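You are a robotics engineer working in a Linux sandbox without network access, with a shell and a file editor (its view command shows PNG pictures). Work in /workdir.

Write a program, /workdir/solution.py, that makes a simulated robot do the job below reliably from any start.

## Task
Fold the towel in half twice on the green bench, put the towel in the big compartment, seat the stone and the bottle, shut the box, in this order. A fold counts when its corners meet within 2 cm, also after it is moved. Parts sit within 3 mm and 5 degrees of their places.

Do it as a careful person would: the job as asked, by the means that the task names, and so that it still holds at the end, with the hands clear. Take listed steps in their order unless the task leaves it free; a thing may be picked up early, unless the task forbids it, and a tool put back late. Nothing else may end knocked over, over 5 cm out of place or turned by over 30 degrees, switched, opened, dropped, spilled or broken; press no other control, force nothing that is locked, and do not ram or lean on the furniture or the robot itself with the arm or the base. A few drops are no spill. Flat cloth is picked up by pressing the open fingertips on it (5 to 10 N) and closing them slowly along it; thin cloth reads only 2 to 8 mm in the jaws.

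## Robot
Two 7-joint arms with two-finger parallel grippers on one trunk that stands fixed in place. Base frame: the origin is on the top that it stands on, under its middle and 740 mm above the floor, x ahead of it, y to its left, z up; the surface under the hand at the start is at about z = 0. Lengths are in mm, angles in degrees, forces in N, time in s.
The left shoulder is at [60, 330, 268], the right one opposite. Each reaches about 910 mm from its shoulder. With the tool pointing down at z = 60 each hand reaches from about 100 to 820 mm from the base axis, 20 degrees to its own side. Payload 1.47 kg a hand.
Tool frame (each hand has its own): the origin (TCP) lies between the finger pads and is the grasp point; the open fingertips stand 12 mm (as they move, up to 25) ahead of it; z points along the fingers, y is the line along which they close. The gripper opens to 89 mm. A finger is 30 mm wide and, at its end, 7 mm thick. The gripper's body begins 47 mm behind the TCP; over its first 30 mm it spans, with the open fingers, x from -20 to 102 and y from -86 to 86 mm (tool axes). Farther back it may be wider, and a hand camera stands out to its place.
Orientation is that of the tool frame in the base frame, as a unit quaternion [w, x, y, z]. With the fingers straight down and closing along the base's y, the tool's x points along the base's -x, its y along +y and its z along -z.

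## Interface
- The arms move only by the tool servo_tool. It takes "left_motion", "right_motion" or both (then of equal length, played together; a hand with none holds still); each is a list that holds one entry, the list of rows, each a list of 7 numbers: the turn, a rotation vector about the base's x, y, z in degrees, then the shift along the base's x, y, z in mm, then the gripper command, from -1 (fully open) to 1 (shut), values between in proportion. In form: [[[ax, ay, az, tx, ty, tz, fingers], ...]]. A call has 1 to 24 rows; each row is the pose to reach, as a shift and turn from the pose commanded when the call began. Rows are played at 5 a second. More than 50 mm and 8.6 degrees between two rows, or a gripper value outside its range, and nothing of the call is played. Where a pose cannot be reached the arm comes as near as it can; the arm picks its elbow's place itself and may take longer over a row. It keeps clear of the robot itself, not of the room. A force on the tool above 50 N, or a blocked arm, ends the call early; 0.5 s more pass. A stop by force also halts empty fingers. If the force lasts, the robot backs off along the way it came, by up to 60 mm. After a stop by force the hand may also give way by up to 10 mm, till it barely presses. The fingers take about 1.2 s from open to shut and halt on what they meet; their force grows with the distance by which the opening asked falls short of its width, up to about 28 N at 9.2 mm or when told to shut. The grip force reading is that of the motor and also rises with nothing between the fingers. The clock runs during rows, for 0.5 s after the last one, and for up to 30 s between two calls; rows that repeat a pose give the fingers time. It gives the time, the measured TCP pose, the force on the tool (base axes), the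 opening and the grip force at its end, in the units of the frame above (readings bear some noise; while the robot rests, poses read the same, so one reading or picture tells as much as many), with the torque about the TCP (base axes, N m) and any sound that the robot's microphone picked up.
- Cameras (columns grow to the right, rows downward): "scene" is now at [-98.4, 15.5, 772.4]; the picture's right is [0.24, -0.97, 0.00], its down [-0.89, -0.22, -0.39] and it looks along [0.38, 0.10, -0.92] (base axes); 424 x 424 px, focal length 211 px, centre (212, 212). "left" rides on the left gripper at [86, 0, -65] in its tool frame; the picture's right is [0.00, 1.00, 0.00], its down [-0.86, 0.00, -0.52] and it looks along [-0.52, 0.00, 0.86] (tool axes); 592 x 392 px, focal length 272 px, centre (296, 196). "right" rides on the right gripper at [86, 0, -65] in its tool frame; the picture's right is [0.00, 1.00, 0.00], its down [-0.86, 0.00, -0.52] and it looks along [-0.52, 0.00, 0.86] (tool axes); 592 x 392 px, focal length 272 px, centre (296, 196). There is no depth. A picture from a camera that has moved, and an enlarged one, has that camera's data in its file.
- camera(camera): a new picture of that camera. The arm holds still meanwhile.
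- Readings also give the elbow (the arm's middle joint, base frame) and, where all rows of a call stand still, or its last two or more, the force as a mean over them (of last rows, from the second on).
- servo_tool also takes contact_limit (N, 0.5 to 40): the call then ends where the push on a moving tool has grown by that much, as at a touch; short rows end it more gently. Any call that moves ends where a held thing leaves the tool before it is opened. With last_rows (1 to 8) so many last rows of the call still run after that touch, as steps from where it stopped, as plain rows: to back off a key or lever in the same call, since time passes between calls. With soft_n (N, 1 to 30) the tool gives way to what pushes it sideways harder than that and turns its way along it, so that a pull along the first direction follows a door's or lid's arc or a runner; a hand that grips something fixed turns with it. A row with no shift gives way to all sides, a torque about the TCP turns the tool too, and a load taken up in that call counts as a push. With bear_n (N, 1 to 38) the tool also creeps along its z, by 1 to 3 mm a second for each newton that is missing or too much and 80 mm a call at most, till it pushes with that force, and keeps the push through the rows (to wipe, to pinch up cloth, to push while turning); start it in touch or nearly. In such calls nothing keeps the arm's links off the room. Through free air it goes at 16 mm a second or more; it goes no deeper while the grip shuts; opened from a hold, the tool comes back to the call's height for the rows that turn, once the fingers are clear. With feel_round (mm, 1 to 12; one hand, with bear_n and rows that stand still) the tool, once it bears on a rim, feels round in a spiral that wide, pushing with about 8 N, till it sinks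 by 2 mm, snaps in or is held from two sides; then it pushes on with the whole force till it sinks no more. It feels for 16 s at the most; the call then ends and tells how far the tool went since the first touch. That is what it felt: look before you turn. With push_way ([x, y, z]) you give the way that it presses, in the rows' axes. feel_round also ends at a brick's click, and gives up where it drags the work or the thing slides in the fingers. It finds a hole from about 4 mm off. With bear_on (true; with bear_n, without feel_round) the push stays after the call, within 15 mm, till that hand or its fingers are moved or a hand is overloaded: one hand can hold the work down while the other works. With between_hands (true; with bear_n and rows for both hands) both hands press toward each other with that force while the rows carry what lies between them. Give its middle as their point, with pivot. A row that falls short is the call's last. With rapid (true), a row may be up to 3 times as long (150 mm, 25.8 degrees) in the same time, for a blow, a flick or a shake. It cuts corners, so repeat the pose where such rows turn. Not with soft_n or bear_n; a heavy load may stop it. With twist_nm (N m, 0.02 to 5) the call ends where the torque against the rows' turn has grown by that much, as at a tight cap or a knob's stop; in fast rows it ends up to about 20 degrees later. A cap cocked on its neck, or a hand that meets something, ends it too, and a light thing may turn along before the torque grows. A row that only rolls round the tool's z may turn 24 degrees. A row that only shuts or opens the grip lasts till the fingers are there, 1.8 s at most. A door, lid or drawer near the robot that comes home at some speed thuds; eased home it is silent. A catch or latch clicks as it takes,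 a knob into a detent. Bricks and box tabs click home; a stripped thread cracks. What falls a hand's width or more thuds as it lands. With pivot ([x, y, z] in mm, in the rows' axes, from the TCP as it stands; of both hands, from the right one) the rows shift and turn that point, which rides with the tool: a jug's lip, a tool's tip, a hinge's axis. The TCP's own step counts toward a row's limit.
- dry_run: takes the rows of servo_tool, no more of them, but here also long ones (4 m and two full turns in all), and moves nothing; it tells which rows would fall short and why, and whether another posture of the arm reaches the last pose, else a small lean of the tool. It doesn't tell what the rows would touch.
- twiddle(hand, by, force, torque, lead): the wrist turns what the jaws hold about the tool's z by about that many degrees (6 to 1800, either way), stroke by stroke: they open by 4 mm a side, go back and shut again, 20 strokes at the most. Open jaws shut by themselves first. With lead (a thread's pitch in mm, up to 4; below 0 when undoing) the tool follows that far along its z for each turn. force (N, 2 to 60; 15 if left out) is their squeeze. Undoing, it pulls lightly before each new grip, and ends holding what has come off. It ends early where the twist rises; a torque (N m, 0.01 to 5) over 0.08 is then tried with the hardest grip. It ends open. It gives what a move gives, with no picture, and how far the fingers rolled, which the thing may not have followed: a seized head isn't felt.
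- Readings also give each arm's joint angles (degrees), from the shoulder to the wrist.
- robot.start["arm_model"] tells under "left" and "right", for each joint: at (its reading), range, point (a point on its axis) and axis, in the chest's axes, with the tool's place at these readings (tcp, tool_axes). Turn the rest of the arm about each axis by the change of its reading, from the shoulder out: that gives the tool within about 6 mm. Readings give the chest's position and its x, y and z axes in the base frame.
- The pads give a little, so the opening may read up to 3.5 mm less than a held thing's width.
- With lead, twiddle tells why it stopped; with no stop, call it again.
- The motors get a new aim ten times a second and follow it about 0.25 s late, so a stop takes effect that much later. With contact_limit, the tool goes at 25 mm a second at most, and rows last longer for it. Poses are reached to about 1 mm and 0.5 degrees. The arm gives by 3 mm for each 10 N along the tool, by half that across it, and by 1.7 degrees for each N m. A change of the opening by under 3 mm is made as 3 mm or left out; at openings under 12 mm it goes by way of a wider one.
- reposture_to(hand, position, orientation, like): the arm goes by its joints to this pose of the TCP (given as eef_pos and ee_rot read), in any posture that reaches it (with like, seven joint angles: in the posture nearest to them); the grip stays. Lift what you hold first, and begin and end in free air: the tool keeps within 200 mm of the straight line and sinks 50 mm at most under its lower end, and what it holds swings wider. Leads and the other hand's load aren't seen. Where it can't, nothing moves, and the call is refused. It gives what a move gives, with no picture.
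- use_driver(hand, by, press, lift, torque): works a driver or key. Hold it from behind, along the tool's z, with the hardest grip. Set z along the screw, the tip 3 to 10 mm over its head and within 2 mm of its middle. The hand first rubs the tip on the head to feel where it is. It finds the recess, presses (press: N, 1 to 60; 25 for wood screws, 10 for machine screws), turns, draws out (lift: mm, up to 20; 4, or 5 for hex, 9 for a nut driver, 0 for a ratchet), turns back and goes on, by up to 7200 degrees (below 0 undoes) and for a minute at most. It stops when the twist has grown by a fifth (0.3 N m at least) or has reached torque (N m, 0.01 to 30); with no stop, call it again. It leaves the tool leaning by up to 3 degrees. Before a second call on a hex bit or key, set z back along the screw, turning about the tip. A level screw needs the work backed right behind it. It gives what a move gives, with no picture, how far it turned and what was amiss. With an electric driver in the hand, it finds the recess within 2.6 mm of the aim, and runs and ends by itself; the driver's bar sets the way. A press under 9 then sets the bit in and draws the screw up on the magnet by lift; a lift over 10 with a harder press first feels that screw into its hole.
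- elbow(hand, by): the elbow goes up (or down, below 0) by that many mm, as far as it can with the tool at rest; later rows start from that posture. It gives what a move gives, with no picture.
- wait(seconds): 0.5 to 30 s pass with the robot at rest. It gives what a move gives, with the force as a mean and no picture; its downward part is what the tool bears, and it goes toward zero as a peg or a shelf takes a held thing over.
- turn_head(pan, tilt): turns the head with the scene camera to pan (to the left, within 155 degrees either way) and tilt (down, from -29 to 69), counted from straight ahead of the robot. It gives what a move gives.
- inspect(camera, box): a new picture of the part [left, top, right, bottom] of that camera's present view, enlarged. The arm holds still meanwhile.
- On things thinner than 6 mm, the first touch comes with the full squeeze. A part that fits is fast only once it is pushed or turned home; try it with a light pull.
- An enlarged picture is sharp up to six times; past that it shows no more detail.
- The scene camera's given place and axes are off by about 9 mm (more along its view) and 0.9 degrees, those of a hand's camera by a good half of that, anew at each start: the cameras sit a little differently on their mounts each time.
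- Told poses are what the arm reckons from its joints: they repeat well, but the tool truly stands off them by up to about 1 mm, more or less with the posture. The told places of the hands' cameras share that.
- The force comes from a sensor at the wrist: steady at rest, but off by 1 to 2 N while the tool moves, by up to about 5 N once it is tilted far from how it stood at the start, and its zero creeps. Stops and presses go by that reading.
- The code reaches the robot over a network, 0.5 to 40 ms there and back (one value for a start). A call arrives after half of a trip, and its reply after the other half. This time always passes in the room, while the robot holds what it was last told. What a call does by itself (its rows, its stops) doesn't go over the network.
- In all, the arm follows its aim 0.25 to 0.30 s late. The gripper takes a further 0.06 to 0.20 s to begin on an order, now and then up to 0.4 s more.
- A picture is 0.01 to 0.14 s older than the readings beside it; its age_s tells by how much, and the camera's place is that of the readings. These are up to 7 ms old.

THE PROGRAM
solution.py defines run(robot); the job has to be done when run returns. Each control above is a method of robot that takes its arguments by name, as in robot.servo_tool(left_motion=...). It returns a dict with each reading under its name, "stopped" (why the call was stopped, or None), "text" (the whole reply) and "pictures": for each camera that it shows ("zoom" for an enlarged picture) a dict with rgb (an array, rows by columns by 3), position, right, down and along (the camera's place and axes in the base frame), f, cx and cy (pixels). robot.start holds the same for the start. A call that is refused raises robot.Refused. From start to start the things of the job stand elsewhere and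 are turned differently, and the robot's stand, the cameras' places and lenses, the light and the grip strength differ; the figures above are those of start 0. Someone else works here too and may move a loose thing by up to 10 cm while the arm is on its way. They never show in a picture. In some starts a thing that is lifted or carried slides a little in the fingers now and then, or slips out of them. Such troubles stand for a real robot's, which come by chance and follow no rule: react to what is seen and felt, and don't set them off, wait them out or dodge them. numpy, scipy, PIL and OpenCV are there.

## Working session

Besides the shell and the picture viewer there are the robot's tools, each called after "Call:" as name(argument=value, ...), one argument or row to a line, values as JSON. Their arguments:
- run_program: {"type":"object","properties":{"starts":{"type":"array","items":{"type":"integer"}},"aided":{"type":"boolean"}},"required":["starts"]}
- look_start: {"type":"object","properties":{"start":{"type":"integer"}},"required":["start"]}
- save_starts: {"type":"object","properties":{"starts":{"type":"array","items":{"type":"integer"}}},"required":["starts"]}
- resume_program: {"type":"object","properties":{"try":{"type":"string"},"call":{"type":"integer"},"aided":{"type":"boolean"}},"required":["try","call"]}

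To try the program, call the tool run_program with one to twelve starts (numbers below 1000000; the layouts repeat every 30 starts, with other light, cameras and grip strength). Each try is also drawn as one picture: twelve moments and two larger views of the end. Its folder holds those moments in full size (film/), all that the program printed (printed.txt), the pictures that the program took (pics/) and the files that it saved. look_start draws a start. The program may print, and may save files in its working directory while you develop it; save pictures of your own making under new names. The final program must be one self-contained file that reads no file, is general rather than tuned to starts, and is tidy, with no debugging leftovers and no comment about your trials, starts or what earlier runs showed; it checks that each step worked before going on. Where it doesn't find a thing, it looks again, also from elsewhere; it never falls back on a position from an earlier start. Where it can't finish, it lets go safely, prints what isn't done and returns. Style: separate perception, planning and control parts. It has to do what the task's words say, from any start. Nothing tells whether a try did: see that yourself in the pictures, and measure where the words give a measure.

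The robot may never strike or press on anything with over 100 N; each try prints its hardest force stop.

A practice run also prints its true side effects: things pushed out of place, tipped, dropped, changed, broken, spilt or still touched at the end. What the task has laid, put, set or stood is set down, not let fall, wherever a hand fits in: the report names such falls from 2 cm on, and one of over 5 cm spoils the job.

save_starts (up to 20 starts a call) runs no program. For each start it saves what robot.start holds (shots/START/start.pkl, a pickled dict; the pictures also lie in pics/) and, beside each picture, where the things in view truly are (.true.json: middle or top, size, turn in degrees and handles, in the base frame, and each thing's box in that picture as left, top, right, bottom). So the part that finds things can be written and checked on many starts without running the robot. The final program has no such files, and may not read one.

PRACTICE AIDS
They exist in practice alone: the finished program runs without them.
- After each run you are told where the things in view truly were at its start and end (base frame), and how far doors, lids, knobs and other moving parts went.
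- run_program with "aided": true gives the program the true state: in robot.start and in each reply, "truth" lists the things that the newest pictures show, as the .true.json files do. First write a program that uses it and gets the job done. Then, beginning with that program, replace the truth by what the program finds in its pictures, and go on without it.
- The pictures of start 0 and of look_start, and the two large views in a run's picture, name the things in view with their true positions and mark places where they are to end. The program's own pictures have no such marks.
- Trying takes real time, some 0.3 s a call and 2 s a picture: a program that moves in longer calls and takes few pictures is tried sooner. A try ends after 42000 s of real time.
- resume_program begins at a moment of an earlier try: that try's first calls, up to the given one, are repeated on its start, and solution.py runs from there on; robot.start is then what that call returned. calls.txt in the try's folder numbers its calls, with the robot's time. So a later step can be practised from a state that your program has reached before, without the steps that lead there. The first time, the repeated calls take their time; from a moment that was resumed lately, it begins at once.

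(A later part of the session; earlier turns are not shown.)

View /workdir/start0/pics/000_scene.png

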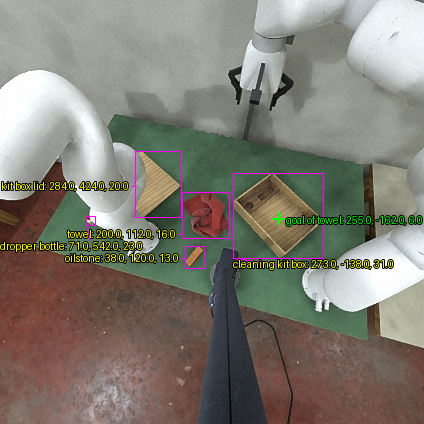

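View /workdir/dev/maps.png

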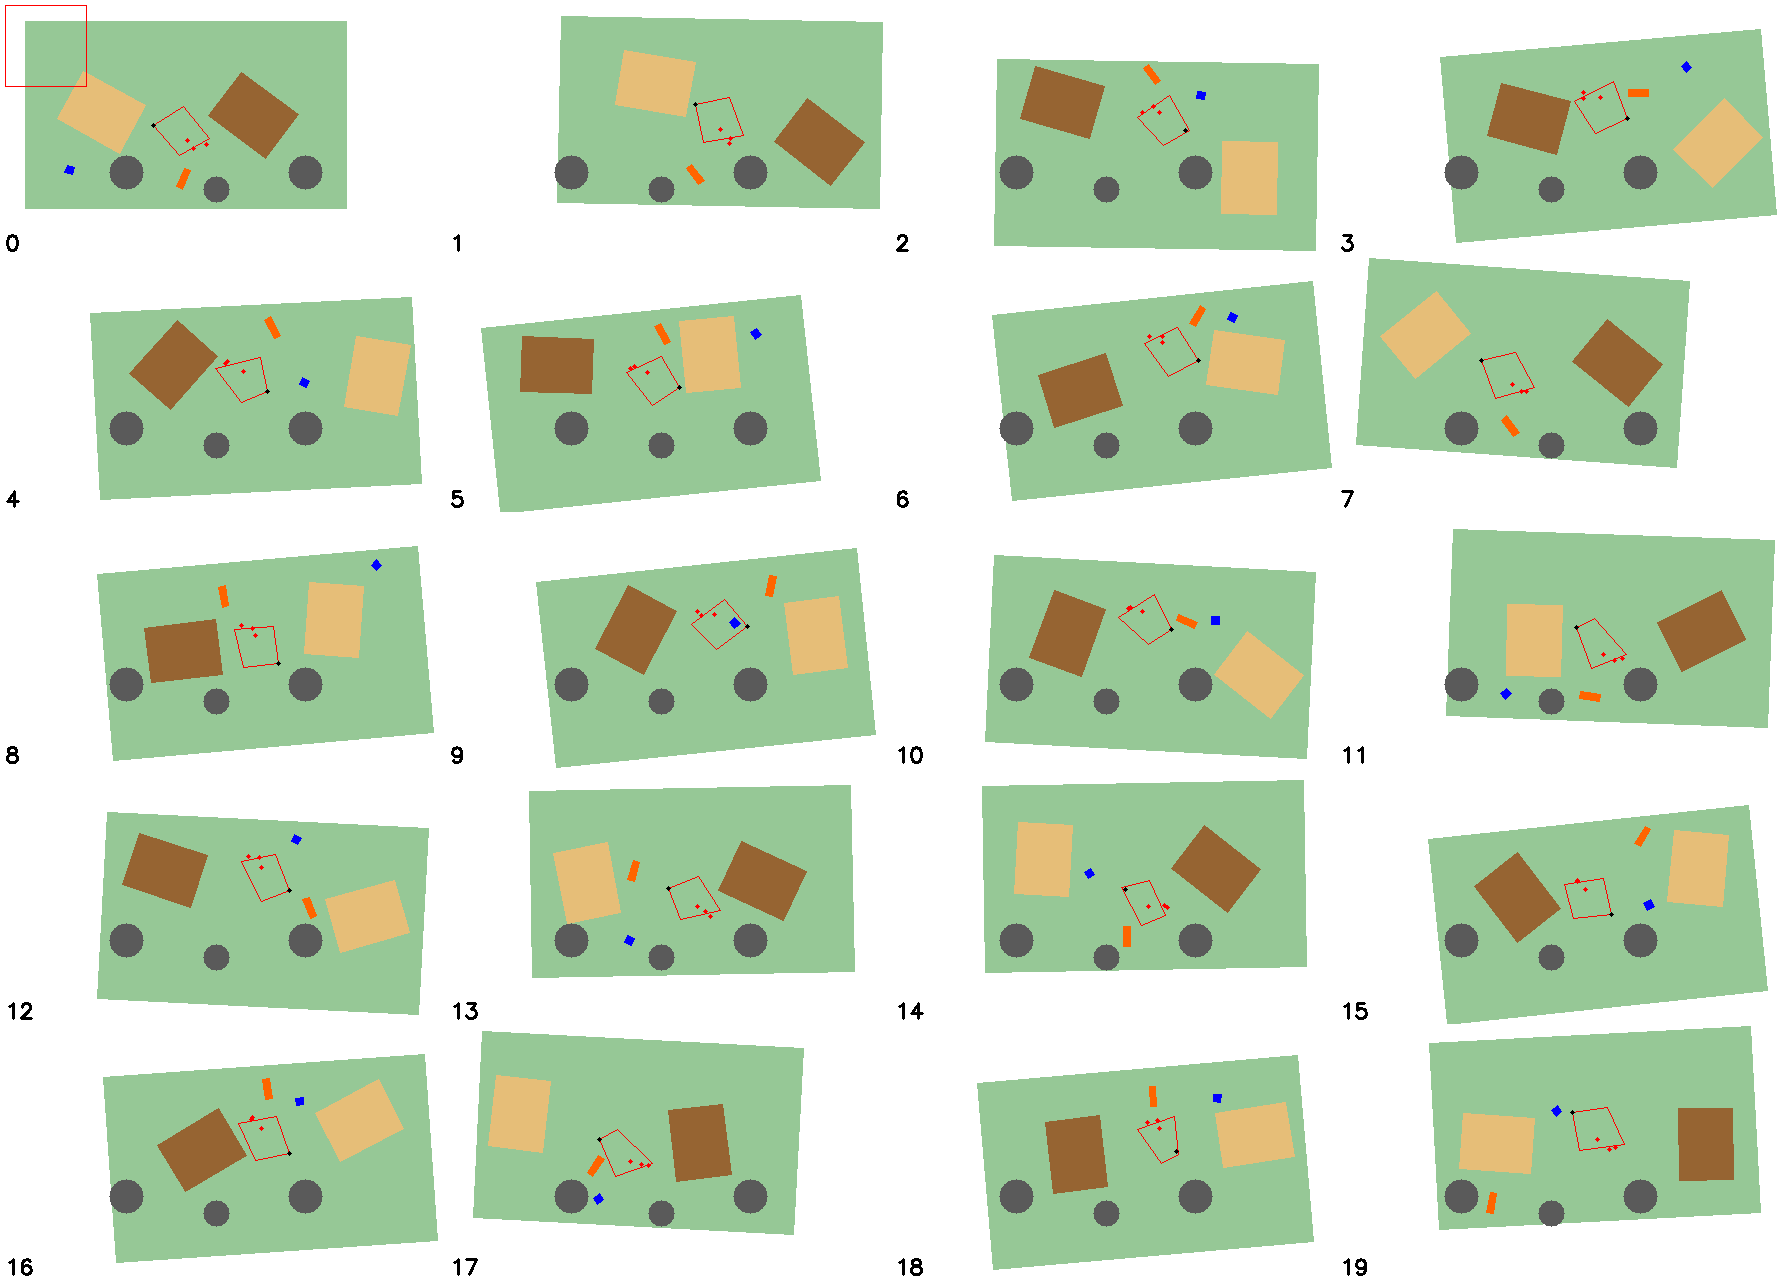

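View /workdir/dev/towels.png

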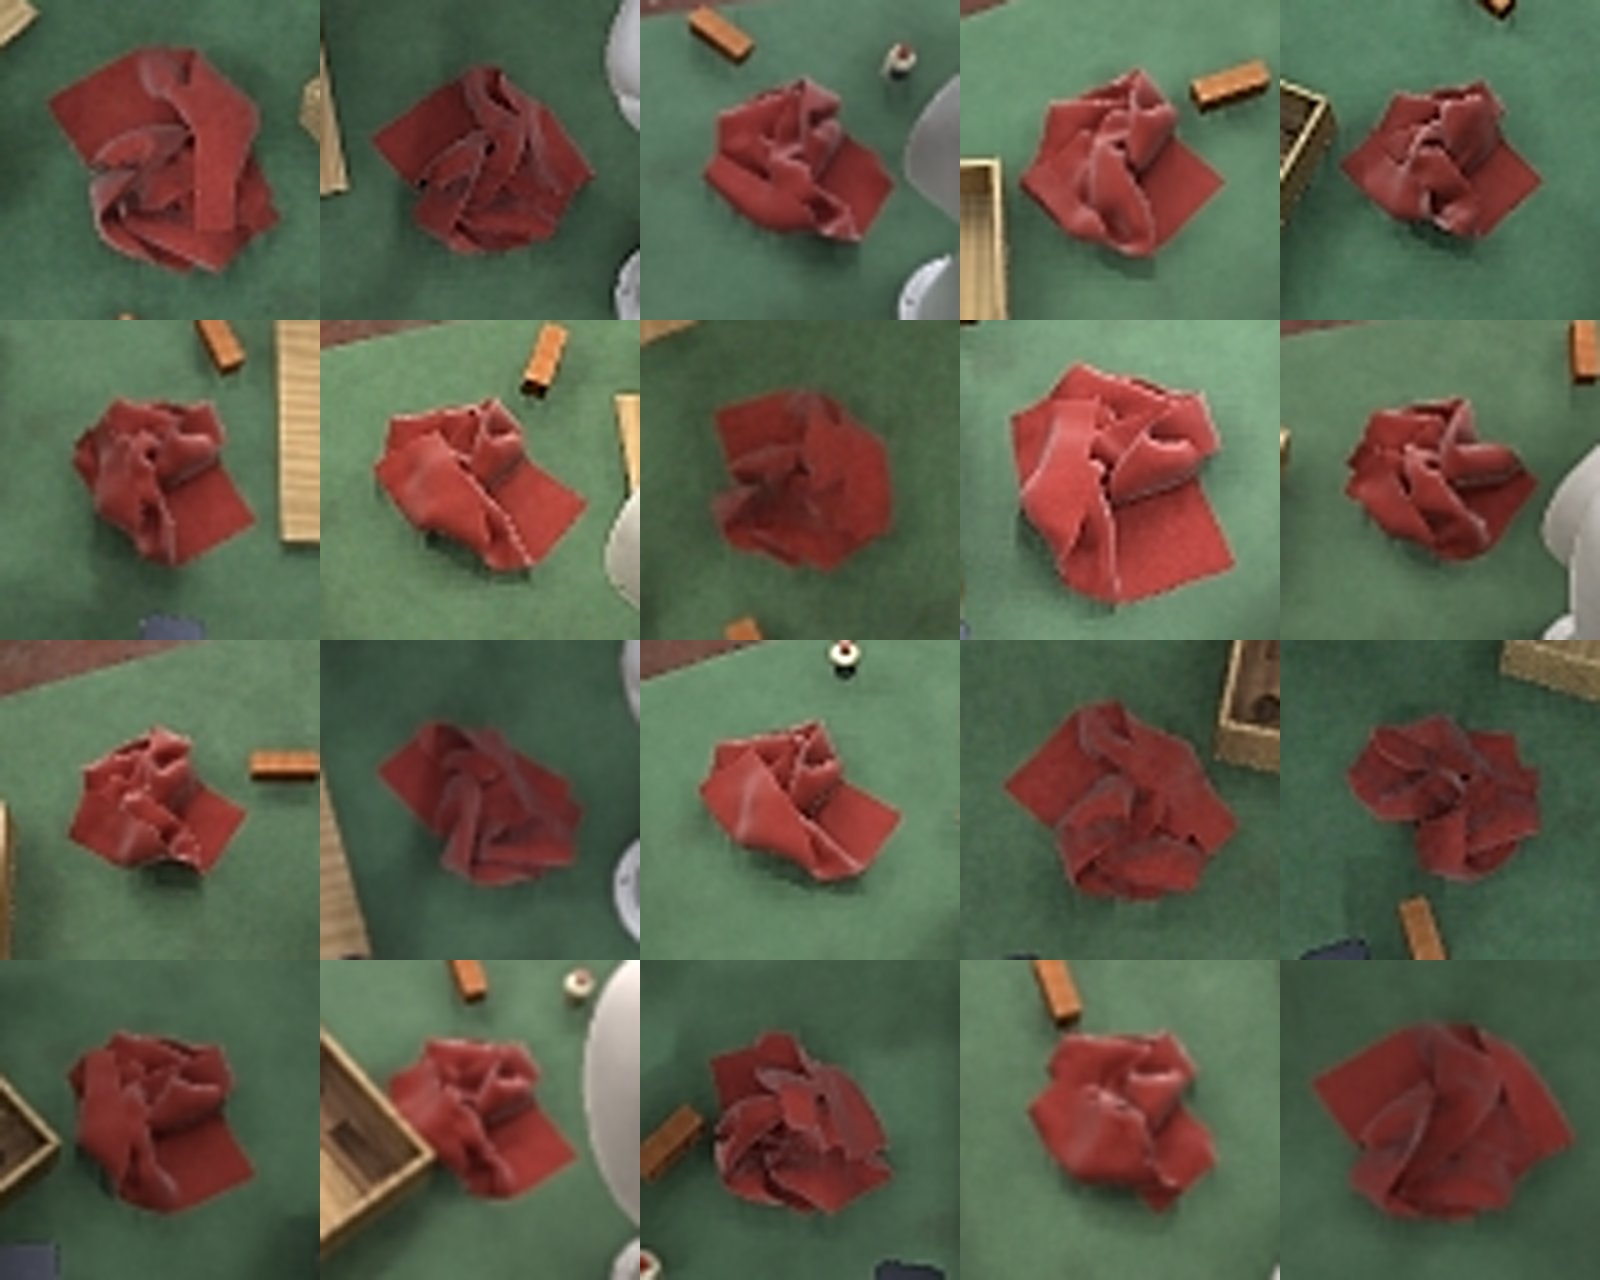

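```bash
cd /workdir; cat shots/19/pics/000_scene.true.json; echo; cat runs/022_start19/printed.txt | tail -40; tail -30 runs/022_start19/calls.txt; ls runs/022_start19/pics | tail
```

```text
{"time_s": 0.0, "things": [{"name": "towel", "centre": [291.0, -171.0, 14.0], "corners": [[391.0, -210.0, 1.0], [372.0, -79.0, 1.0], [230.0, -106.0, 17.0], [252.0, -272.0, 1.0]], "top_z": 54.0, "own_corners": [[273.0, -173.0, 1.0], [237.0, -217.0, 13.0], [243.0, -240.0, 10.0], [372.0, -79.0, 1.0]], "lies_open": 0.3, "box": [195, 154, 248, 194]}, {"name": "green bench", "top": [314.0, -164.0, 0.0], "size": [1190.0, 690.0], "yaw": -87.0}, {"name": "cleaning kit box", "centre": [255.0, -574.0, 31.0], "size": [202.0, 264.0, 62.0], "yaw": -89.0, "tilt": 0, "foot_top_z": [0.0, 62.0], "box": [283, 131, 361, 183]}, {"name": "oilstone", "centre": [37.0, 219.0, 13.0], "size": [75.0, 25.0, 25.0], "yaw": 171.0, "tilt": 0, "foot_top_z": [0.0, 25.0], "box": [134, 254, 143, 277]}, {"name": "dropper bottle", "centre": [377.0, -21.0, 23.0], "size": [28.0, 28.0, 45.0], "yaw": -50.0, "tilt": 0, "foot_top_z": [0.0, 45.0], "box": [177, 162, 185, 172]}, {"name": "kit box lid", "centre": [258.0, 199.0, 20.0], "size": [202.0, 264.0, 39.0], "yaw": 176.0, "tilt": 0, "foot_top_z": [0.0, 39.0], "box": [98, 179, 171, 240]}]}
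   towel  [[454.0, -370.0, 1.0], [456.0, -363.0, 14.0], [479.0, -62.0, 15.0], [483.0, -73.0, 9.0]] open 0.51 top 16.0 {}
fold corner [336.2 -54.6]
[pinch2] t164.2 real 69 l:[468.  -79.7  27.9] F[ 0.4 -1.1  8. ] w3.6 g11.4 r:[345.3 -66.8  27.1] F[-0.8 -1.7  7.1] w8.3 g25.1 []
[up] t165.1 real 76 l:[467.3 -78.5  28.1] F[ 0.5 -1.1  4.4] w3.2 g10.6 r:[343.5 -67.9  28.3] F[ 0.4 -0.4  0. ] w8.3 g25.5 []
   towel  [[449.0, -356.0, 1.0], [451.0, -349.0, 14.0], [467.0, -79.0, 22.0], [478.0, -79.0, 10.0]] open 0.46 top 22.0 {}
   towel  [[415.0, -61.0, 1.0], [408.0, -97.0, 5.0], [422.0, -73.0, 298.0], [433.0, -74.0, 285.0]] open 0.08 top 298.0 {}
[hang] t168.1 real 94 l:[421.6 -73.1 304.3] F[-0.2 -0.1 -0.1] w2.9 g9.7 r:[298.  -63.8 306.9] F[ 0.  -0.3 -0.3] w8.3 g24.9 []
   towel  [[411.0, -74.0, 1.0], [425.0, -83.0, 1.0], [406.0, -278.0, 128.0], [418.0, -278.0, 116.0]] open 0.34 top 128.0 {}
   towel  [[411.0, -76.0, 1.0], [425.0, -83.0, 1.0], [413.0, -175.0, 93.0], [425.0, -175.0, 80.0]] open 0.28 top 93.0 {}
   towel  [[411.0, -76.0, 1.0], [419.0, -80.0, 1.0], [413.0, -90.0, 26.0], [425.0, -90.0, 11.0]] open 0.24 top 28.0 {}
[over] t176.2 real 139 l:[412.9 -89.3  32.3] F[ 0.6 -0.4  1.9] w2.9 g9.4 r:[288.9 -78.6  34.2] F[-0.1 -0.2  0.7] w8.3 g25.0 []
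   towel  [[410.0, -74.0, 1.0], [422.0, -85.0, 1.0], [424.0, -87.0, 23.0], [425.0, -90.0, 10.0]] open 0.26 top 25.0 {}
[open] t179.4 real 155 l:[412.3 -88.7  32.7] F[0.2 0.  0. ] w55.4 g0.0 r:[288.7 -78.8  35.1] F[ 0.1  0.1 -0.2] w56.2 g0.0 []
   towel  [[410.0, -74.0, 1.0], [422.0, -85.0, 1.0], [420.0, -87.0, 27.0], [424.0, -89.0, 12.0]] open 0.25 top 27.0 {}
[[-9.   9.8 -9.2]
 [ 3.  -1.2 -9.2]
 [ 1.  -3.2 16.8]
 [ 5.  -5.2  1.8]]
101 143.3 s servo_tool
102 144.4 s servo_tool
103 144.5 s camera
104 144.5 s camera
105 144.5 s camera
106 146.0 s servo_tool
107 151.0 s reposture_to
108 153.5 s reposture_to
109 155.0 s servo_tool
110 164.2 s servo_tool
111 165.1 s servo_tool
112 165.1 s camera
113 165.2 s camera
114 168.1 s servo_tool
115 168.2 s camera
116 168.2 s inspect
117 168.2 s camera
118 171.6 s servo_tool
119 171.6 s camera
120 171.6 s camera
121 174.2 s servo_tool
122 174.2 s camera
123 174.2 s camera
124 176.2 s servo_tool
125 176.2 s camera
126 179.4 s servo_tool
127 179.4 s camera
128 181.0 s servo_tool
129 181.0 s camera
130 181.0 s camera
154_left.json
154_left.png
156_left.json
156_left.png
159_left.json
159_left.png
161_right.json
161_right.png
162_left.json
162_left.png
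```

```bash
cd /workdir; cat > solution.py <<'EOF'
import sys; sys.path.insert(0,'/workdir/dev')
from xl2 import *
def run(robot):
    x=X(robot,19); x.room.things.pop('dropper bottle'); h='right'
    x.say('start')
    x.move({k:x.aim[k].shifted(UP*60) for k in HANDS})
    x.standby('left')
    v=x.above(h,[350,-150],300,pitch=31); K=x.towel()
    b=unit([-0.085,-1]); u=unit([-1,0.085])   # sides from the four-corner point
    d=unit(b+u); A=K.mean(0)[:2]
    g=A+d*24
    c=1; yaw=heading(d)-90*c
    if joint_slack(upright_posture(h,x.pinch_pose(g,yaw)))<40: c=-1; yaw=heading(d)-90*c
    print('c',c,yaw)
    pinch2(x,{h:x.pinch_pose(g,yaw,0,60,5*c)},w=60,n=2); x.look(h); K=x.towel(); print(K-K.mean(0))
    def T(xy,z,roll,yaw=yaw):
        ax=tool_axes(yaw,0,roll*c); return Pose(at_height(xy,float(z))-25*ax[:,2],ax)
    x.move({h:T(g+d*25,80,0)},step=20); x.look(h); x.move({h:T(g+d*90,230,0)},step=25); x.look(h); K=x.towel(); print(K-K.mean(0)); x.say('hang',[h])
    p=x.sv.project(at_height(g+d*90,140.)) if hasattr(x,'sv') else x.look('scene').project(at_height(g+d*90,140.))
    x.look('scene',[int(p[0]-60),int(p[1]-60),int(p[0]+60),int(p[1]+60)])
EOF
```

```text
(no output)
```

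Call:
resume_program(
  try="022_start19",
  call=130,
  aided=true,
)

```text
start 19: the program ran to its end; ended at 203 s after 16 calls; force stops 0; side effects: shop towel is still touched; picture: runs/028_start19/film.png
truly, at the start (base frame, mm): towel middle [291.0, -171.0, 14.0], its own corners [[273.0, -173.0, 1.0], [237.0, -217.0, 13.0], [243.0, -240.0, 10.0], [372.0, -79.0, 1.0]], 30% lying open; green bench top [314.0, -164.0, 0.0], turned -87.0 degrees; cleaning kit box middle [255.0, -574.0, 31.0], turned -89.0 degrees; oilstone middle [37.0, 219.0, 13.0], turned 171.0 degrees; dropper bottle middle [377.0, -21.0, 23.0], turned -50.0 degrees; kit box lid middle [258.0, 199.0, 20.0], turned 176.0 degrees
truly, at the end (base frame, mm): towel middle [328.0, -158.0, 172.0], its own corners [[332.0, -143.0, 232.0], [333.0, -160.0, 227.0], [325.0, -155.0, 270.0], [337.0, -165.0, 255.0]], 12% lying open; green bench top [314.0, -164.0, 0.0], turned -87.0 degrees; big compartment top [224.0, -575.0, 6.0], turned -89.0 degrees; cleaning kit box middle [255.0, -574.0, 31.0], turned -89.0 degrees; oilstone middle [37.0, 219.0, 13.0], turned 171.0 degrees; dropper bottle middle [377.0, -21.0, 23.0], turned -50.0 degrees; kit box lid middle [258.0, 199.0, 20.0], turned 176.0 degrees
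[start] t181.0 real 0 l:[411.8 -88.5 103.1] F[-0.1  0.  -0.3] w55.4 g0.1 r:[288.8 -78.8 105.3] F[ 0.   0.  -0.4] w56.2 g0.0 ['taken']
   towel  [[410.0, -74.0, 1.0], [422.0, -85.0, 1.0], [420.0, -87.0, 27.0], [424.0, -89.0, 12.0]] open 0.25 top 27.0 {}
c -1 -49.85846291903428
[pinch2] t198.6 real 42 l:[243.6 592.2 260.2] F[ 0.1 -0.2  0.3] w55.4 g0.1 r:[403.4 -97.6  27.3] F[-1.4 -1.1  8.3] w4.7 g28.0 []
[up] t199.6 real 50 l:[243.6 592.2 260.2] F[ 0.4 -0.2  0.2] w55.4 g0.0 r:[401.9 -98.2  28.2] F[0.6 0.  2. ] w4.3 g27.8 []
   towel  [[401.0, -83.0, 8.0], [403.0, -101.0, 3.0], [395.0, -91.0, 43.0], [409.0, -105.0, 32.0]] open 0.23 top 43.0 {}
[[ -1.   12.  -13.5]
 [  1.   -6.  -18.5]
 [ -7.    4.   21.5]
 [  7.  -10.   10.5]]
   towel  [[332.0, -143.0, 232.0], [333.0, -160.0, 226.0], [325.0, -155.0, 270.0], [337.0, -166.0, 255.0]] open 0.12 top 270.0 {}
[[  0.2  13.  -13.8]
 [  1.2  -4.  -19.8]
 [ -6.8   1.   24.2]
 [  5.2 -10.    9.2]]
[hang] t202.9 real 76 r:[ 330.  -158.2  251.4] F[-0.3 -0.2 -0.2] w4.3 g27.8 []
```

```bash
cd /workdir; bash dev/last.sh 6 3
```

```text
runs/028_start19
```

View /workdir/dev/m.png

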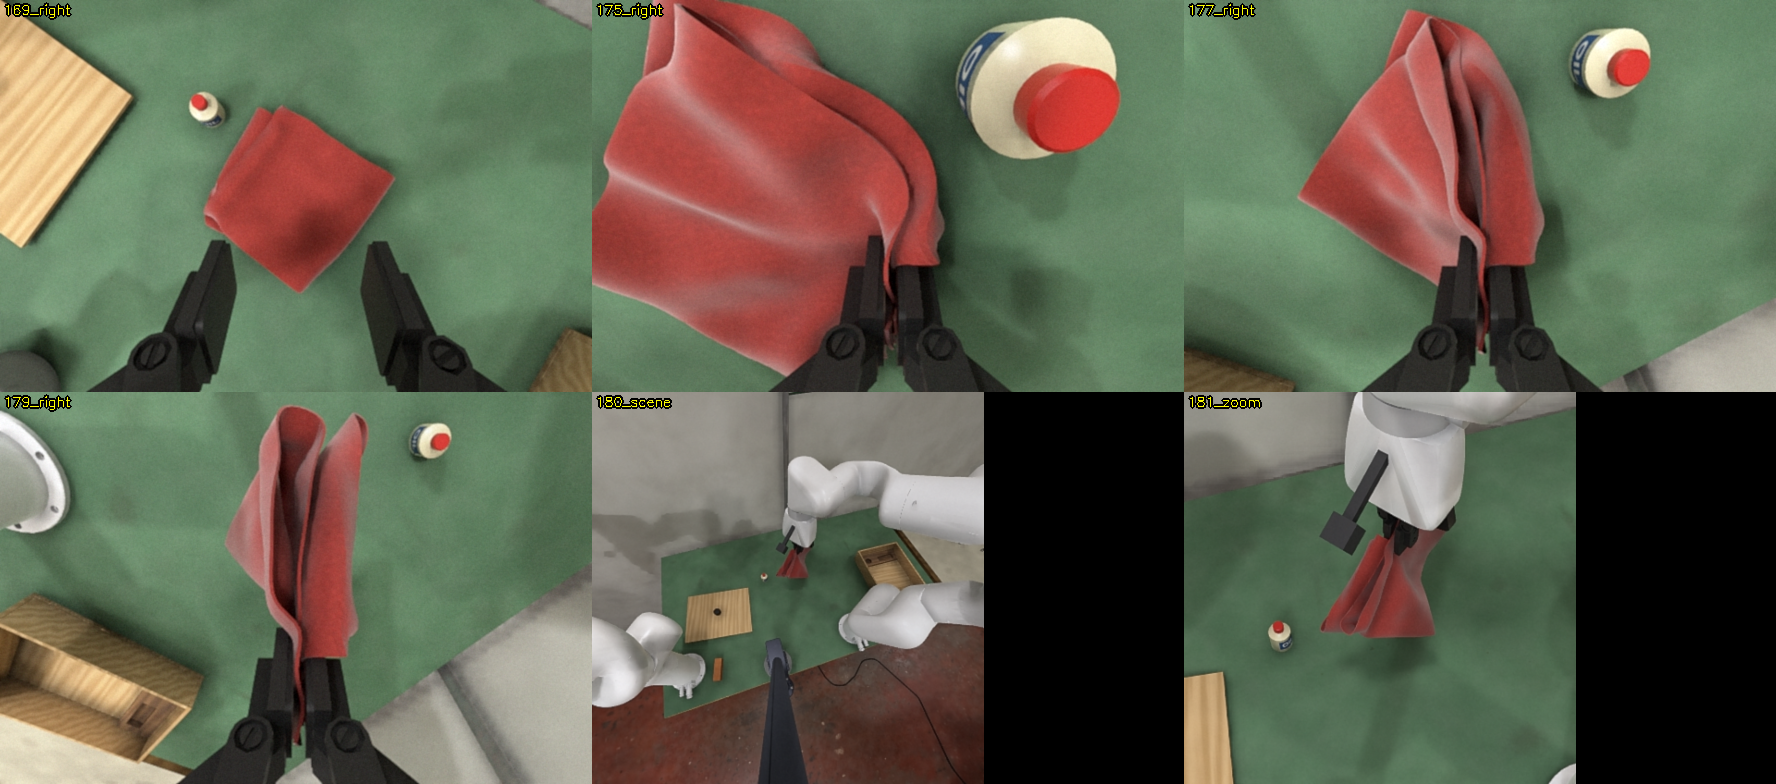

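```bash
cd /workdir; tail -3 runs/028_start19/calls.txt; cat > solution.py <<'EOF'
import sys; sys.path.insert(0,'/workdir/dev')
from xl2 import *
def run(robot):
    x=X(robot,19); x.room.things.pop('dropper bottle'); h='right'; x.opening[h]=0
    c=-1; d=direction(-89-45); yaw=heading(d)-90*c; C=np.array([224,-575.])
    def T(s,z,roll=0):
        ax=tool_axes(yaw,0,roll*c); return Pose(at_height(C-d*s,float(z))-25*ax[:,2],ax)
    print([upright_posture(h,T(s,z)) for s,z in((-60,270),(80,16))], x.joints(h))
    x.move({h:x.aim[h].at(305.)}); 
    x.move({h:T(-60,280)},step=35,settle=3); x.look(h); K=x.towel()
    x.move({h:T(-70,190)},step=15); x.look(h); K=x.towel()
    x.move({h:T(-10,140)},step=15); x.look(h); K=x.towel()
    x.move({h:T(50,75)},step=15); x.look(h); K=x.towel()
    x.move({h:T(78,16)},step=12); x.look(h); K=x.towel(); x.say('in',[h])
    x.grip({h:24}); x.shift(h,UP*100,step=25); x.look(h); K=x.towel(); print(K-K.mean(0))
    v=x.above(h,C,300,pitch=31); x.towel()
EOF
```

```text
144 203.0 s camera
145 203.0 s camera
146 203.0 s inspect
```

Call:
resume_program(
  try="028_start19",
  call=146,
  aided=true,
)

```text
start 19: the program ran to its end; ended at 223 s after 16 calls; force stops 0; side effects: none; picture: runs/029_start19/film.png
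truly, at the start (base frame, mm): towel middle [291.0, -171.0, 14.0], its own corners [[273.0, -173.0, 1.0], [237.0, -217.0, 13.0], [243.0, -240.0, 10.0], [372.0, -79.0, 1.0]], 30% lying open; green bench top [314.0, -164.0, 0.0], turned -87.0 degrees; cleaning kit box middle [255.0, -574.0, 31.0], turned -89.0 degrees; oilstone middle [37.0, 219.0, 13.0], turned 171.0 degrees; dropper bottle middle [377.0, -21.0, 23.0], turned -50.0 degrees; kit box lid middle [258.0, 199.0, 20.0], turned 176.0 degrees
truly, at the end (base frame, mm): towel middle [247.0, -550.0, 17.0], its own corners [[288.0, -493.0, 7.0], [292.0, -501.0, 7.0], [296.0, -497.0, 50.0], [308.0, -507.0, 32.0]], 23% lying open; green bench top [314.0, -164.0, 0.0], turned -87.0 degrees; big compartment top [224.0, -575.0, 6.0], turned -89.0 degrees; cleaning kit box middle [255.0, -574.0, 31.0], turned -89.0 degrees; oilstone middle [37.0, 219.0, 13.0], turned 171.0 degrees; dropper bottle middle [377.0, -21.0, 23.0], turned -50.0 degrees; kit box lid middle [258.0, 199.0, 20.0], turned 176.0 degrees
[array([-67. , -32.7,  -0. , 135.6,   0. ,  77.1, 157. ]), array([ -40.5,  -10.6,   -0. ,  165.6,    0. ,   25. , -176.5])] [ 31.8 -30.4   0.5 141.1   0.4  69.3 -98. ]
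   towel  [[182.0, -603.0, 284.0], [185.0, -619.0, 279.0], [176.0, -615.0, 323.0], [190.0, -624.0, 308.0]] open 0.12 top 323.0 {}
   towel  [[176.0, -609.0, 194.0], [178.0, -626.0, 189.0], [170.0, -622.0, 233.0], [183.0, -631.0, 218.0]] open 0.12 top 233.0 {}
   towel  [[217.0, -566.0, 145.0], [220.0, -583.0, 139.0], [212.0, -579.0, 183.0], [225.0, -588.0, 168.0]] open 0.12 top 183.0 {}
   towel  [[258.0, -523.0, 79.0], [261.0, -540.0, 74.0], [253.0, -536.0, 118.0], [266.0, -545.0, 103.0]] open 0.19 top 118.0 {}
   towel  [[278.0, -503.0, 22.0], [281.0, -519.0, 16.0], [273.0, -515.0, 59.0], [286.0, -524.0, 44.0]] open 0.2 top 59.0 {}
[in] t215.3 real 85 r:[ 277.9 -518.5   40.9] F[-0.5 -0.2  1.2] w4.3 g28.4 []
   towel  [[288.0, -493.0, 7.0], [292.0, -501.0, 7.0], [296.0, -497.0, 50.0], [308.0, -507.0, 32.0]] open 0.23 top 50.0 {}
[[ -8.    6.5 -17. ]
 [ -4.   -1.5 -17. ]
 [  0.    2.5  26. ]
 [ 12.   -7.5   8. ]]
   towel  [[288.0, -493.0, 7.0], [292.0, -501.0, 7.0], [296.0, -497.0, 50.0], [308.0, -507.0, 32.0]] open 0.23 top 50.0 {}
```

```bash
cd /workdir; bash dev/last.sh 6 3
```

```text
runs/029_start19
```

View /workdir/dev/m.png

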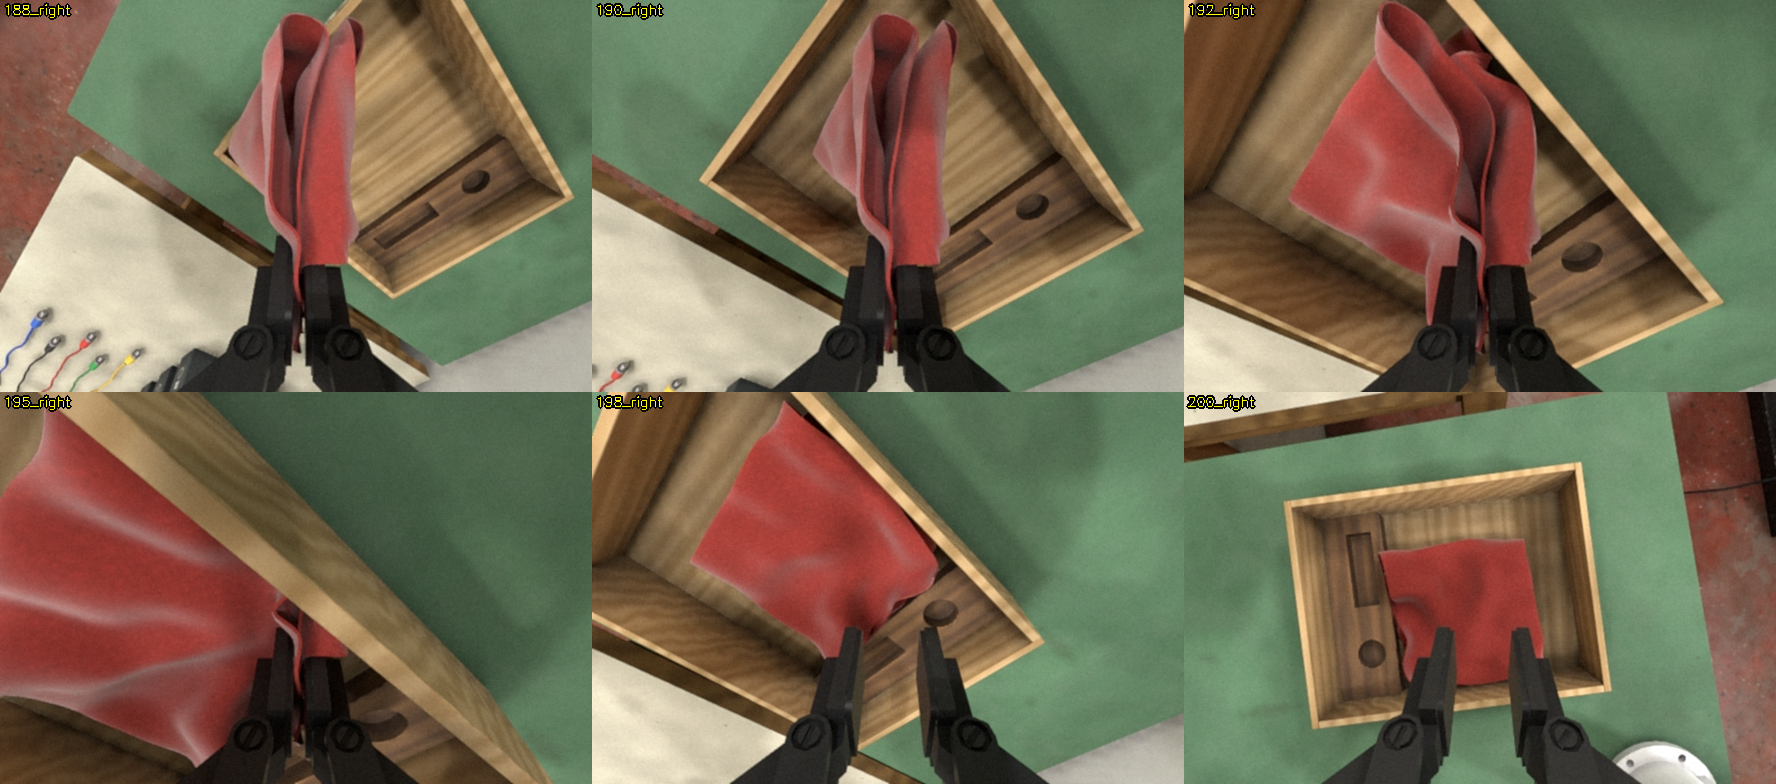

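```bash
cd /workdir; cat runs/028_start19/calls.txt | sed -n 131,138p; cat > solution.py <<'EOF'
import sys; sys.path.insert(0,'/workdir/dev')
from xl2 import *
def run(robot):
    x=X(robot,19); x.room.things.pop('dropper bottle'); h='right'
    x.move({k:x.aim[k].shifted(UP*60) for k in HANDS})
    x.standby('left')
    v=x.above(h,[350,-150],300,pitch=31); K=x.towel()
    b=unit([-0.085,-1]); u=unit([-1,0.085])   # sides from the four-corner point
    A=K.mean(0)[:2]; p=outline(v,[350,-150],z=4.)
    d=u; e=b     # pinch side S1 (inward normal u)
    q=p[(np.abs((p-A)@e-72)<15)]; s=((q-A)@d).min(); print('edge',s)
    g=A+e*72+d*(s+18)
    c=1; yaw=heading(d)-90*c
    if joint_slack(upright_posture(h,x.pinch_pose(g,yaw)))<40: c=-1; yaw=heading(d)-90*c
    print('c',c,yaw)
    pinch2(x,{h:x.pinch_pose(g,yaw,0,54,5*c)},w=54,n=2); x.look(h); K=x.towel(); print(K-K.mean(0))
    def T(xy,z,roll,yaw=yaw):
        ax=tool_axes(yaw,0,roll*c); return Pose(at_height(xy,float(z))-25*ax[:,2],ax)
    x.move({h:T(g+d*25,80,0)},step=20); x.move({h:T(g+d*80,230,0)},step=25); x.look(h); K=x.towel(); print(K-K.mean(0)); x.say('hang',[h])
    C=np.array([224,-575.])
    best=None
    for a in (0,90,180,270):
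        dd=direction(-89+a); yw=heading(dd)-90*c
        sl=min(joint_slack(upright_posture(h,T(C+dd*s,z,0,yw))) for s,z in((60,230),(-50,16)))
        if sl>5 and (best is None or abs(wrap(yw-yaw))<best[0]): best=(abs(wrap(yw-yaw)),dd,yw)
    _,d,yaw=best; print(best)
    P=lambda s,z:T(C-d*s,z,0,yaw)
    x.move({h:P(-55,230)},step=35,settle=3); 
    x.move({h:P(-62,135)},step=15); x.look(h); K=x.towel()
    x.move({h:P(-5,90)},step=15); x.look(h); K=x.towel()
    x.move({h:P(42,16)},step=12); K=x.towel(); x.say('in',[h])
    x.grip({h:24}); x.shift(h,UP*100,step=25); x.look(h); K=x.towel(); print(K-K.mean(0))
    v=x.above(h,C,300,pitch=31); x.towel()
EOF
```

```text
131 182.0 s servo_tool
132 184.6 s reposture_to
133 187.1 s reposture_to
134 190.4 s reposture_to
135 190.4 s camera
136 193.1 s reposture_to
137 194.7 s servo_tool
138 198.6 s servo_tool
```

Call:
resume_program(
  try="022_start19",
  call=130,
  aided=true,
)

```text
start 19: the program ran to its end; ended at 218 s after 24 calls; force stops 0; side effects: none; picture: runs/030_start19/film.png
truly, at the start (base frame, mm): towel middle [291.0, -171.0, 14.0], its own corners [[273.0, -173.0, 1.0], [237.0, -217.0, 13.0], [243.0, -240.0, 10.0], [372.0, -79.0, 1.0]], 30% lying open; green bench top [314.0, -164.0, 0.0], turned -87.0 degrees; cleaning kit box middle [255.0, -574.0, 31.0], turned -89.0 degrees; oilstone middle [37.0, 219.0, 13.0], turned 171.0 degrees; dropper bottle middle [377.0, -21.0, 23.0], turned -50.0 degrees; kit box lid middle [258.0, 199.0, 20.0], turned 176.0 degrees
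truly, at the end (base frame, mm): towel middle [201.0, -593.0, 30.0], its own corners [[246.0, -553.0, 7.0], [233.0, -627.0, 14.0], [294.0, -514.0, 22.0], [281.0, -532.0, 7.0]], 21% lying open; green bench top [314.0, -164.0, 0.0], turned -87.0 degrees; big compartment top [224.0, -575.0, 6.0], turned -89.0 degrees; cleaning kit box middle [255.0, -574.0, 31.0], turned -89.0 degrees; oilstone middle [37.0, 219.0, 13.0], turned 171.0 degrees; dropper bottle middle [377.0, -21.0, 23.0], turned -50.0 degrees; kit box lid middle [258.0, 199.0, 20.0], turned 176.0 degrees
   towel  [[410.0, -74.0, 1.0], [422.0, -85.0, 1.0], [420.0, -87.0, 27.0], [424.0, -89.0, 12.0]] open 0.25 top 27.0 {}
edge -12.328202770414991
c -1 265.1415370809657
[pinch2] t197.3 real 34 l:[243.9 591.1 260.3] F[ 0.4 -0.3  0.1] w55.4 g0.1 r:[ 410.  -153.6   27.6] F[-1.1  1.1  8.6] w10.4 g28.0 []
[up] t198.3 real 40 l:[243.9 591.1 260.3] F[ 0.2 -0.2  0.1] w55.4 g0.1 r:[ 409.1 -154.9   28.5] F[0.2 0.6 2.7] w10.1 g28.0 []
   towel  [[429.0, -96.0, 1.0], [431.0, -103.0, 3.0], [429.0, -95.0, 36.0], [435.0, -125.0, 27.0]] open 0.22 top 40.0 {}
[[ -2.    8.8 -15.8]
 [  0.    1.8 -13.8]
 [ -2.    9.8  19.2]
 [  4.  -20.2  10.2]]
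   towel  [[418.0, -138.0, 45.0], [397.0, -141.0, 53.0], [351.0, -95.0, 256.0], [349.0, -120.0, 252.0]] open 0.12 top 262.0 {}
[[  39.2  -14.5 -106.5]
 [  18.2  -17.5  -98.5]
 [ -27.8   28.5  104.5]
 [ -29.8    3.5  100.5]]
[hang] t201.6 real 59 r:[ 325.5 -150.1  251.5] F[ 0.1  0.  -0.5] w9.7 g27.7 []
(np.float64(5.858462919034309), array([-1., -0.]), np.float64(-89.0))
   towel  [[227.0, -548.0, 26.0], [220.0, -616.0, 10.0], [184.0, -518.0, 158.0], [181.0, -542.0, 155.0]] open 0.15 top 166.0 {}
   towel  [[227.0, -549.0, 27.0], [227.0, -622.0, 14.0], [244.0, -518.0, 106.0], [233.0, -532.0, 82.0]] open 0.16 top 119.0 {}
   towel  [[227.0, -549.0, 27.0], [227.0, -622.0, 14.0], [244.0, -518.0, 106.0], [233.0, -532.0, 82.0]] open 0.16 top 119.0 {}
[in] t211.2 real 110 r:[ 264.5 -576.3   36.9] F[-0.4  0.3  0.1] w9.7 g26.9 []
   towel  [[246.0, -553.0, 7.0], [233.0, -627.0, 14.0], [294.0, -514.0, 22.0], [281.0, -532.0, 7.0]] open 0.21 top 105.0 {}
[[-17.5   3.5  -5.5]
 [-30.5 -70.5   1.5]
 [ 30.5  42.5   9.5]
 [ 17.5  24.5  -5.5]]
   towel  [[246.0, -553.0, 7.0], [233.0, -627.0, 14.0], [294.0, -514.0, 22.0], [281.0, -532.0, 7.0]] open 0.21 top 105.0 {}
```

```bash
cd /workdir; bash dev/last.sh 6 3
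```

```text
runs/030_start19
```

View /workdir/dev/m.png

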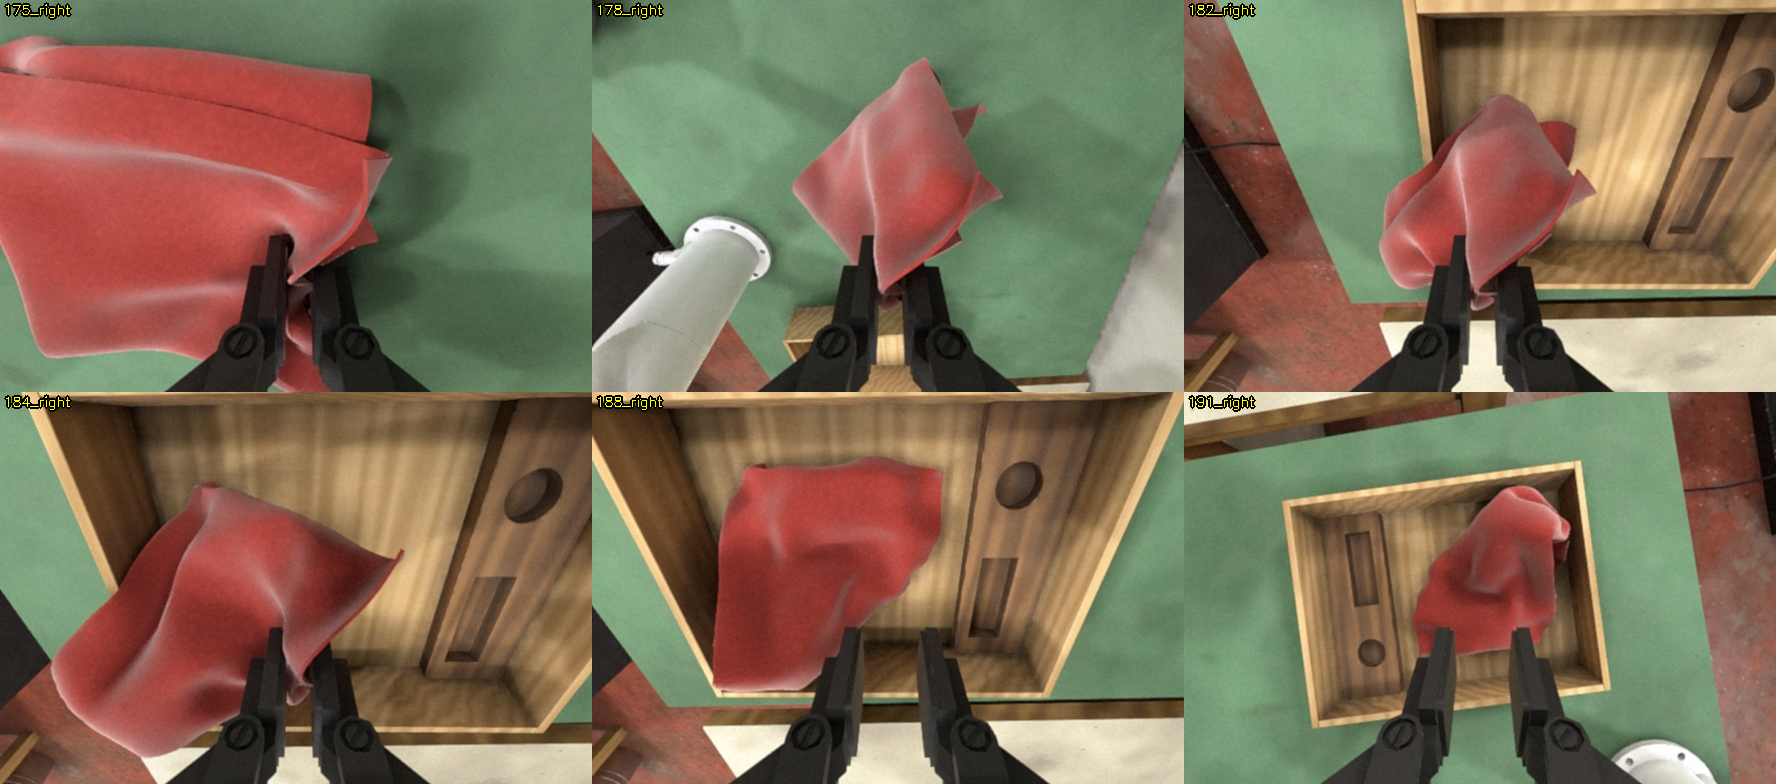

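```bash
cd /workdir; cat > solution.py <<'EOF'
import sys; sys.path.insert(0,'/workdir/dev')
from xl2 import *
def run(robot):
    x=X(robot,19); x.room.things.pop('dropper bottle'); h='right'
    v=x.look(h); K=x.towel()
    b=unit([-0.085,-1]); u=unit([-1,0.085])   # sides from the four-corner point
    p=outline(v,[350,-150],z=6.)
    d=unit(b-u); A=p[(p@d).argmin()]
    a0=K.mean(0)[:2]; s3=np.median(((p-a0)@u)[(np.abs((p-a0)@b-50)<20)&((p-a0)@u>80)]); s2=np.median(((p-a0)@b)[(np.abs((p-a0)@u-90)<20)&((p-a0)@b<60)])
    A2=a0+u*s3+b*s2; print('corner',A,A2)
    g=A2+d*27
    c=1; yaw=heading(d)-90*c
    if joint_slack(upright_posture(h,x.pinch_pose(g,yaw)))<80: c=-1; yaw=heading(d)-90*c
    print('c',c,yaw)
    pinch2(x,{h:x.pinch_pose(g,yaw,0,60,5*c)},w=60,n=2); x.look(h); K=x.towel(); print(K-K.mean(0))
    def T(xy,z,roll,yaw=yaw):
        ax=tool_axes(yaw,0,roll*c); return Pose(at_height(xy,float(z))-25*ax[:,2],ax)
    x.move({h:T(g+d*25,80,0)},step=20); x.move({h:T(g+d*100,280,0)},step=25); x.look(h); K=x.towel(); print(K-K.mean(0)); x.say('hang',[h])
    C=np.array([224,-575.])
    best=None
    for a in (0,90,180,270):
        dd=direction(-89+45+a); yw=heading(dd)-90*c
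        sl=min(joint_slack(upright_posture(h,T(C+dd*s,z,0,yw))) for s,z in((60,230),(-80,16)))
        if sl>5 and (best is None or abs(wrap(yw-yaw+60))<best[0]): best=(abs(wrap(yw-yaw+60)),dd,yw)
    _,d,yaw=best; print(best)
    P=lambda s,z:T(C-d*s,z,0,yaw)
    x.move({h:P(-60,280)},step=35,settle=3); 
    x.move({h:P(-75,180)},step=15); 
    x.move({h:P(-20,130)},step=15); x.look(h); K=x.towel()
    x.move({h:P(38,70)},step=15); x.look(h); K=x.towel()
    x.move({h:P(62,16)},step=12); K=x.towel(); x.say('in',[h])
    x.grip({h:28}); x.shift(h,UP*100,step=25); x.look(h); K=x.towel(); print(K-K.mean(0))
    v=x.above(h,C,300,pitch=31); x.towel()
EOF
```

```text
(no output)
```

Call:
resume_program(
  try="028_start19",
  call=135,
  aided=true,
)

```text
start 19: the program ran to its end; ended at 224 s after 22 calls; force stops 0; side effects: none; picture: runs/031_start19/film.png
truly, at the start (base frame, mm): towel middle [291.0, -171.0, 14.0], its own corners [[273.0, -173.0, 1.0], [237.0, -217.0, 13.0], [243.0, -240.0, 10.0], [372.0, -79.0, 1.0]], 30% lying open; green bench top [314.0, -164.0, 0.0], turned -87.0 degrees; cleaning kit box middle [255.0, -574.0, 31.0], turned -89.0 degrees; oilstone middle [37.0, 219.0, 13.0], turned 171.0 degrees; dropper bottle middle [377.0, -21.0, 23.0], turned -50.0 degrees; kit box lid middle [258.0, 199.0, 20.0], turned 176.0 degrees
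truly, at the end (base frame, mm): towel middle [233.0, -573.0, 16.0], its own corners [[174.0, -668.0, 7.0], [224.0, -556.0, 12.0], [157.0, -633.0, 27.0], [150.0, -625.0, 12.0]], 26% lying open; green bench top [314.0, -164.0, 0.0], turned -87.0 degrees; big compartment top [224.0, -575.0, 6.0], turned -89.0 degrees; cleaning kit box middle [255.0, -574.0, 31.0], turned -89.0 degrees; oilstone middle [37.0, 219.0, 13.0], turned 171.0 degrees; dropper bottle middle [377.0, -21.0, 23.0], turned -50.0 degrees; kit box lid middle [258.0, 199.0, 20.0], turned 176.0 degrees
   towel  [[410.0, -74.0, 1.0], [422.0, -85.0, 1.0], [420.0, -87.0, 27.0], [424.0, -89.0, 12.0]] open 0.25 top 27.0 {}
corner [280.  -76.2] [276.3 -61.6]
c -1 40.14153708096571
[pinch2] t199.8 real 31 l:[243.7 592.2 260.3] F[ 0.3 -0.2  0.1] w55.4 g0.2 r:[294.  -78.9  28.1] F[-0.1  1.7  7.5] w5.8 g21.5 []
[up] t200.8 real 39 l:[243.7 592.2 260.3] F[ 0.3 -0.2  0. ] w55.4 g0.1 r:[292.6 -81.   28.9] F[0.6 0.6 2.4] w4.7 g18.6 []
   towel  [[396.0, -49.0, 1.0], [410.0, -68.0, 1.0], [397.0, -69.0, 32.0], [404.0, -66.0, 16.0]] open 0.23 top 32.0 {}
[[ -5.8  14.  -11.5]
 [  8.2  -5.  -11.5]
 [ -4.8  -6.   19.5]
 [  2.2  -3.    3.5]]
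   towel  [[387.0, -85.0, 224.0], [313.0, -164.0, 138.0], [438.0, -123.0, 214.0], [424.0, -111.0, 197.0]] open 0.1 top 302.0 {}
[[ -3.5  35.8  30.8]
 [-77.5 -43.2 -55.2]
 [ 47.5  -2.2  20.8]
 [ 33.5   9.8   3.8]]
[hang] t204.5 real 65 r:[ 356.5 -160.8  301.4] F[ 0.   0.1 -0.4] w4.3 g18.2 []
(np.float64(114.14153708096569), array([-0.7,  0.7]), np.float64(226.0))
   towel  [[182.0, -630.0, 63.0], [225.0, -557.0, 8.0], [128.0, -601.0, 67.0], [135.0, -606.0, 45.0]] open 0.13 top 154.0 {}
   towel  [[190.0, -652.0, 7.0], [226.0, -560.0, 16.0], [153.0, -625.0, 30.0], [150.0, -624.0, 14.0]] open 0.2 top 93.0 {}
   towel  [[190.0, -652.0, 7.0], [226.0, -560.0, 16.0], [153.0, -625.0, 30.0], [150.0, -624.0, 14.0]] open 0.2 top 93.0 {}
[in] t217.5 real 155 r:[ 267.1 -620.9   38.1] F[-1.   0.8  4. ] w4.3 g18.1 []
   towel  [[174.0, -668.0, 7.0], [224.0, -556.0, 12.0], [157.0, -633.0, 27.0], [150.0, -625.0, 12.0]] open 0.26 top 38.0 {}
[[ -2.2 -47.5  -7.5]
 [ 47.8  64.5  -2.5]
 [-19.2 -12.5  12.5]
 [-26.2  -4.5  -2.5]]
   towel  [[174.0, -668.0, 7.0], [224.0, -556.0, 12.0], [157.0, -633.0, 27.0], [150.0, -625.0, 12.0]] open 0.26 top 38.0 {}
```

```bash
cd /workdir; bash dev/last.sh 6 3
```

```text
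runs/031_start19
```

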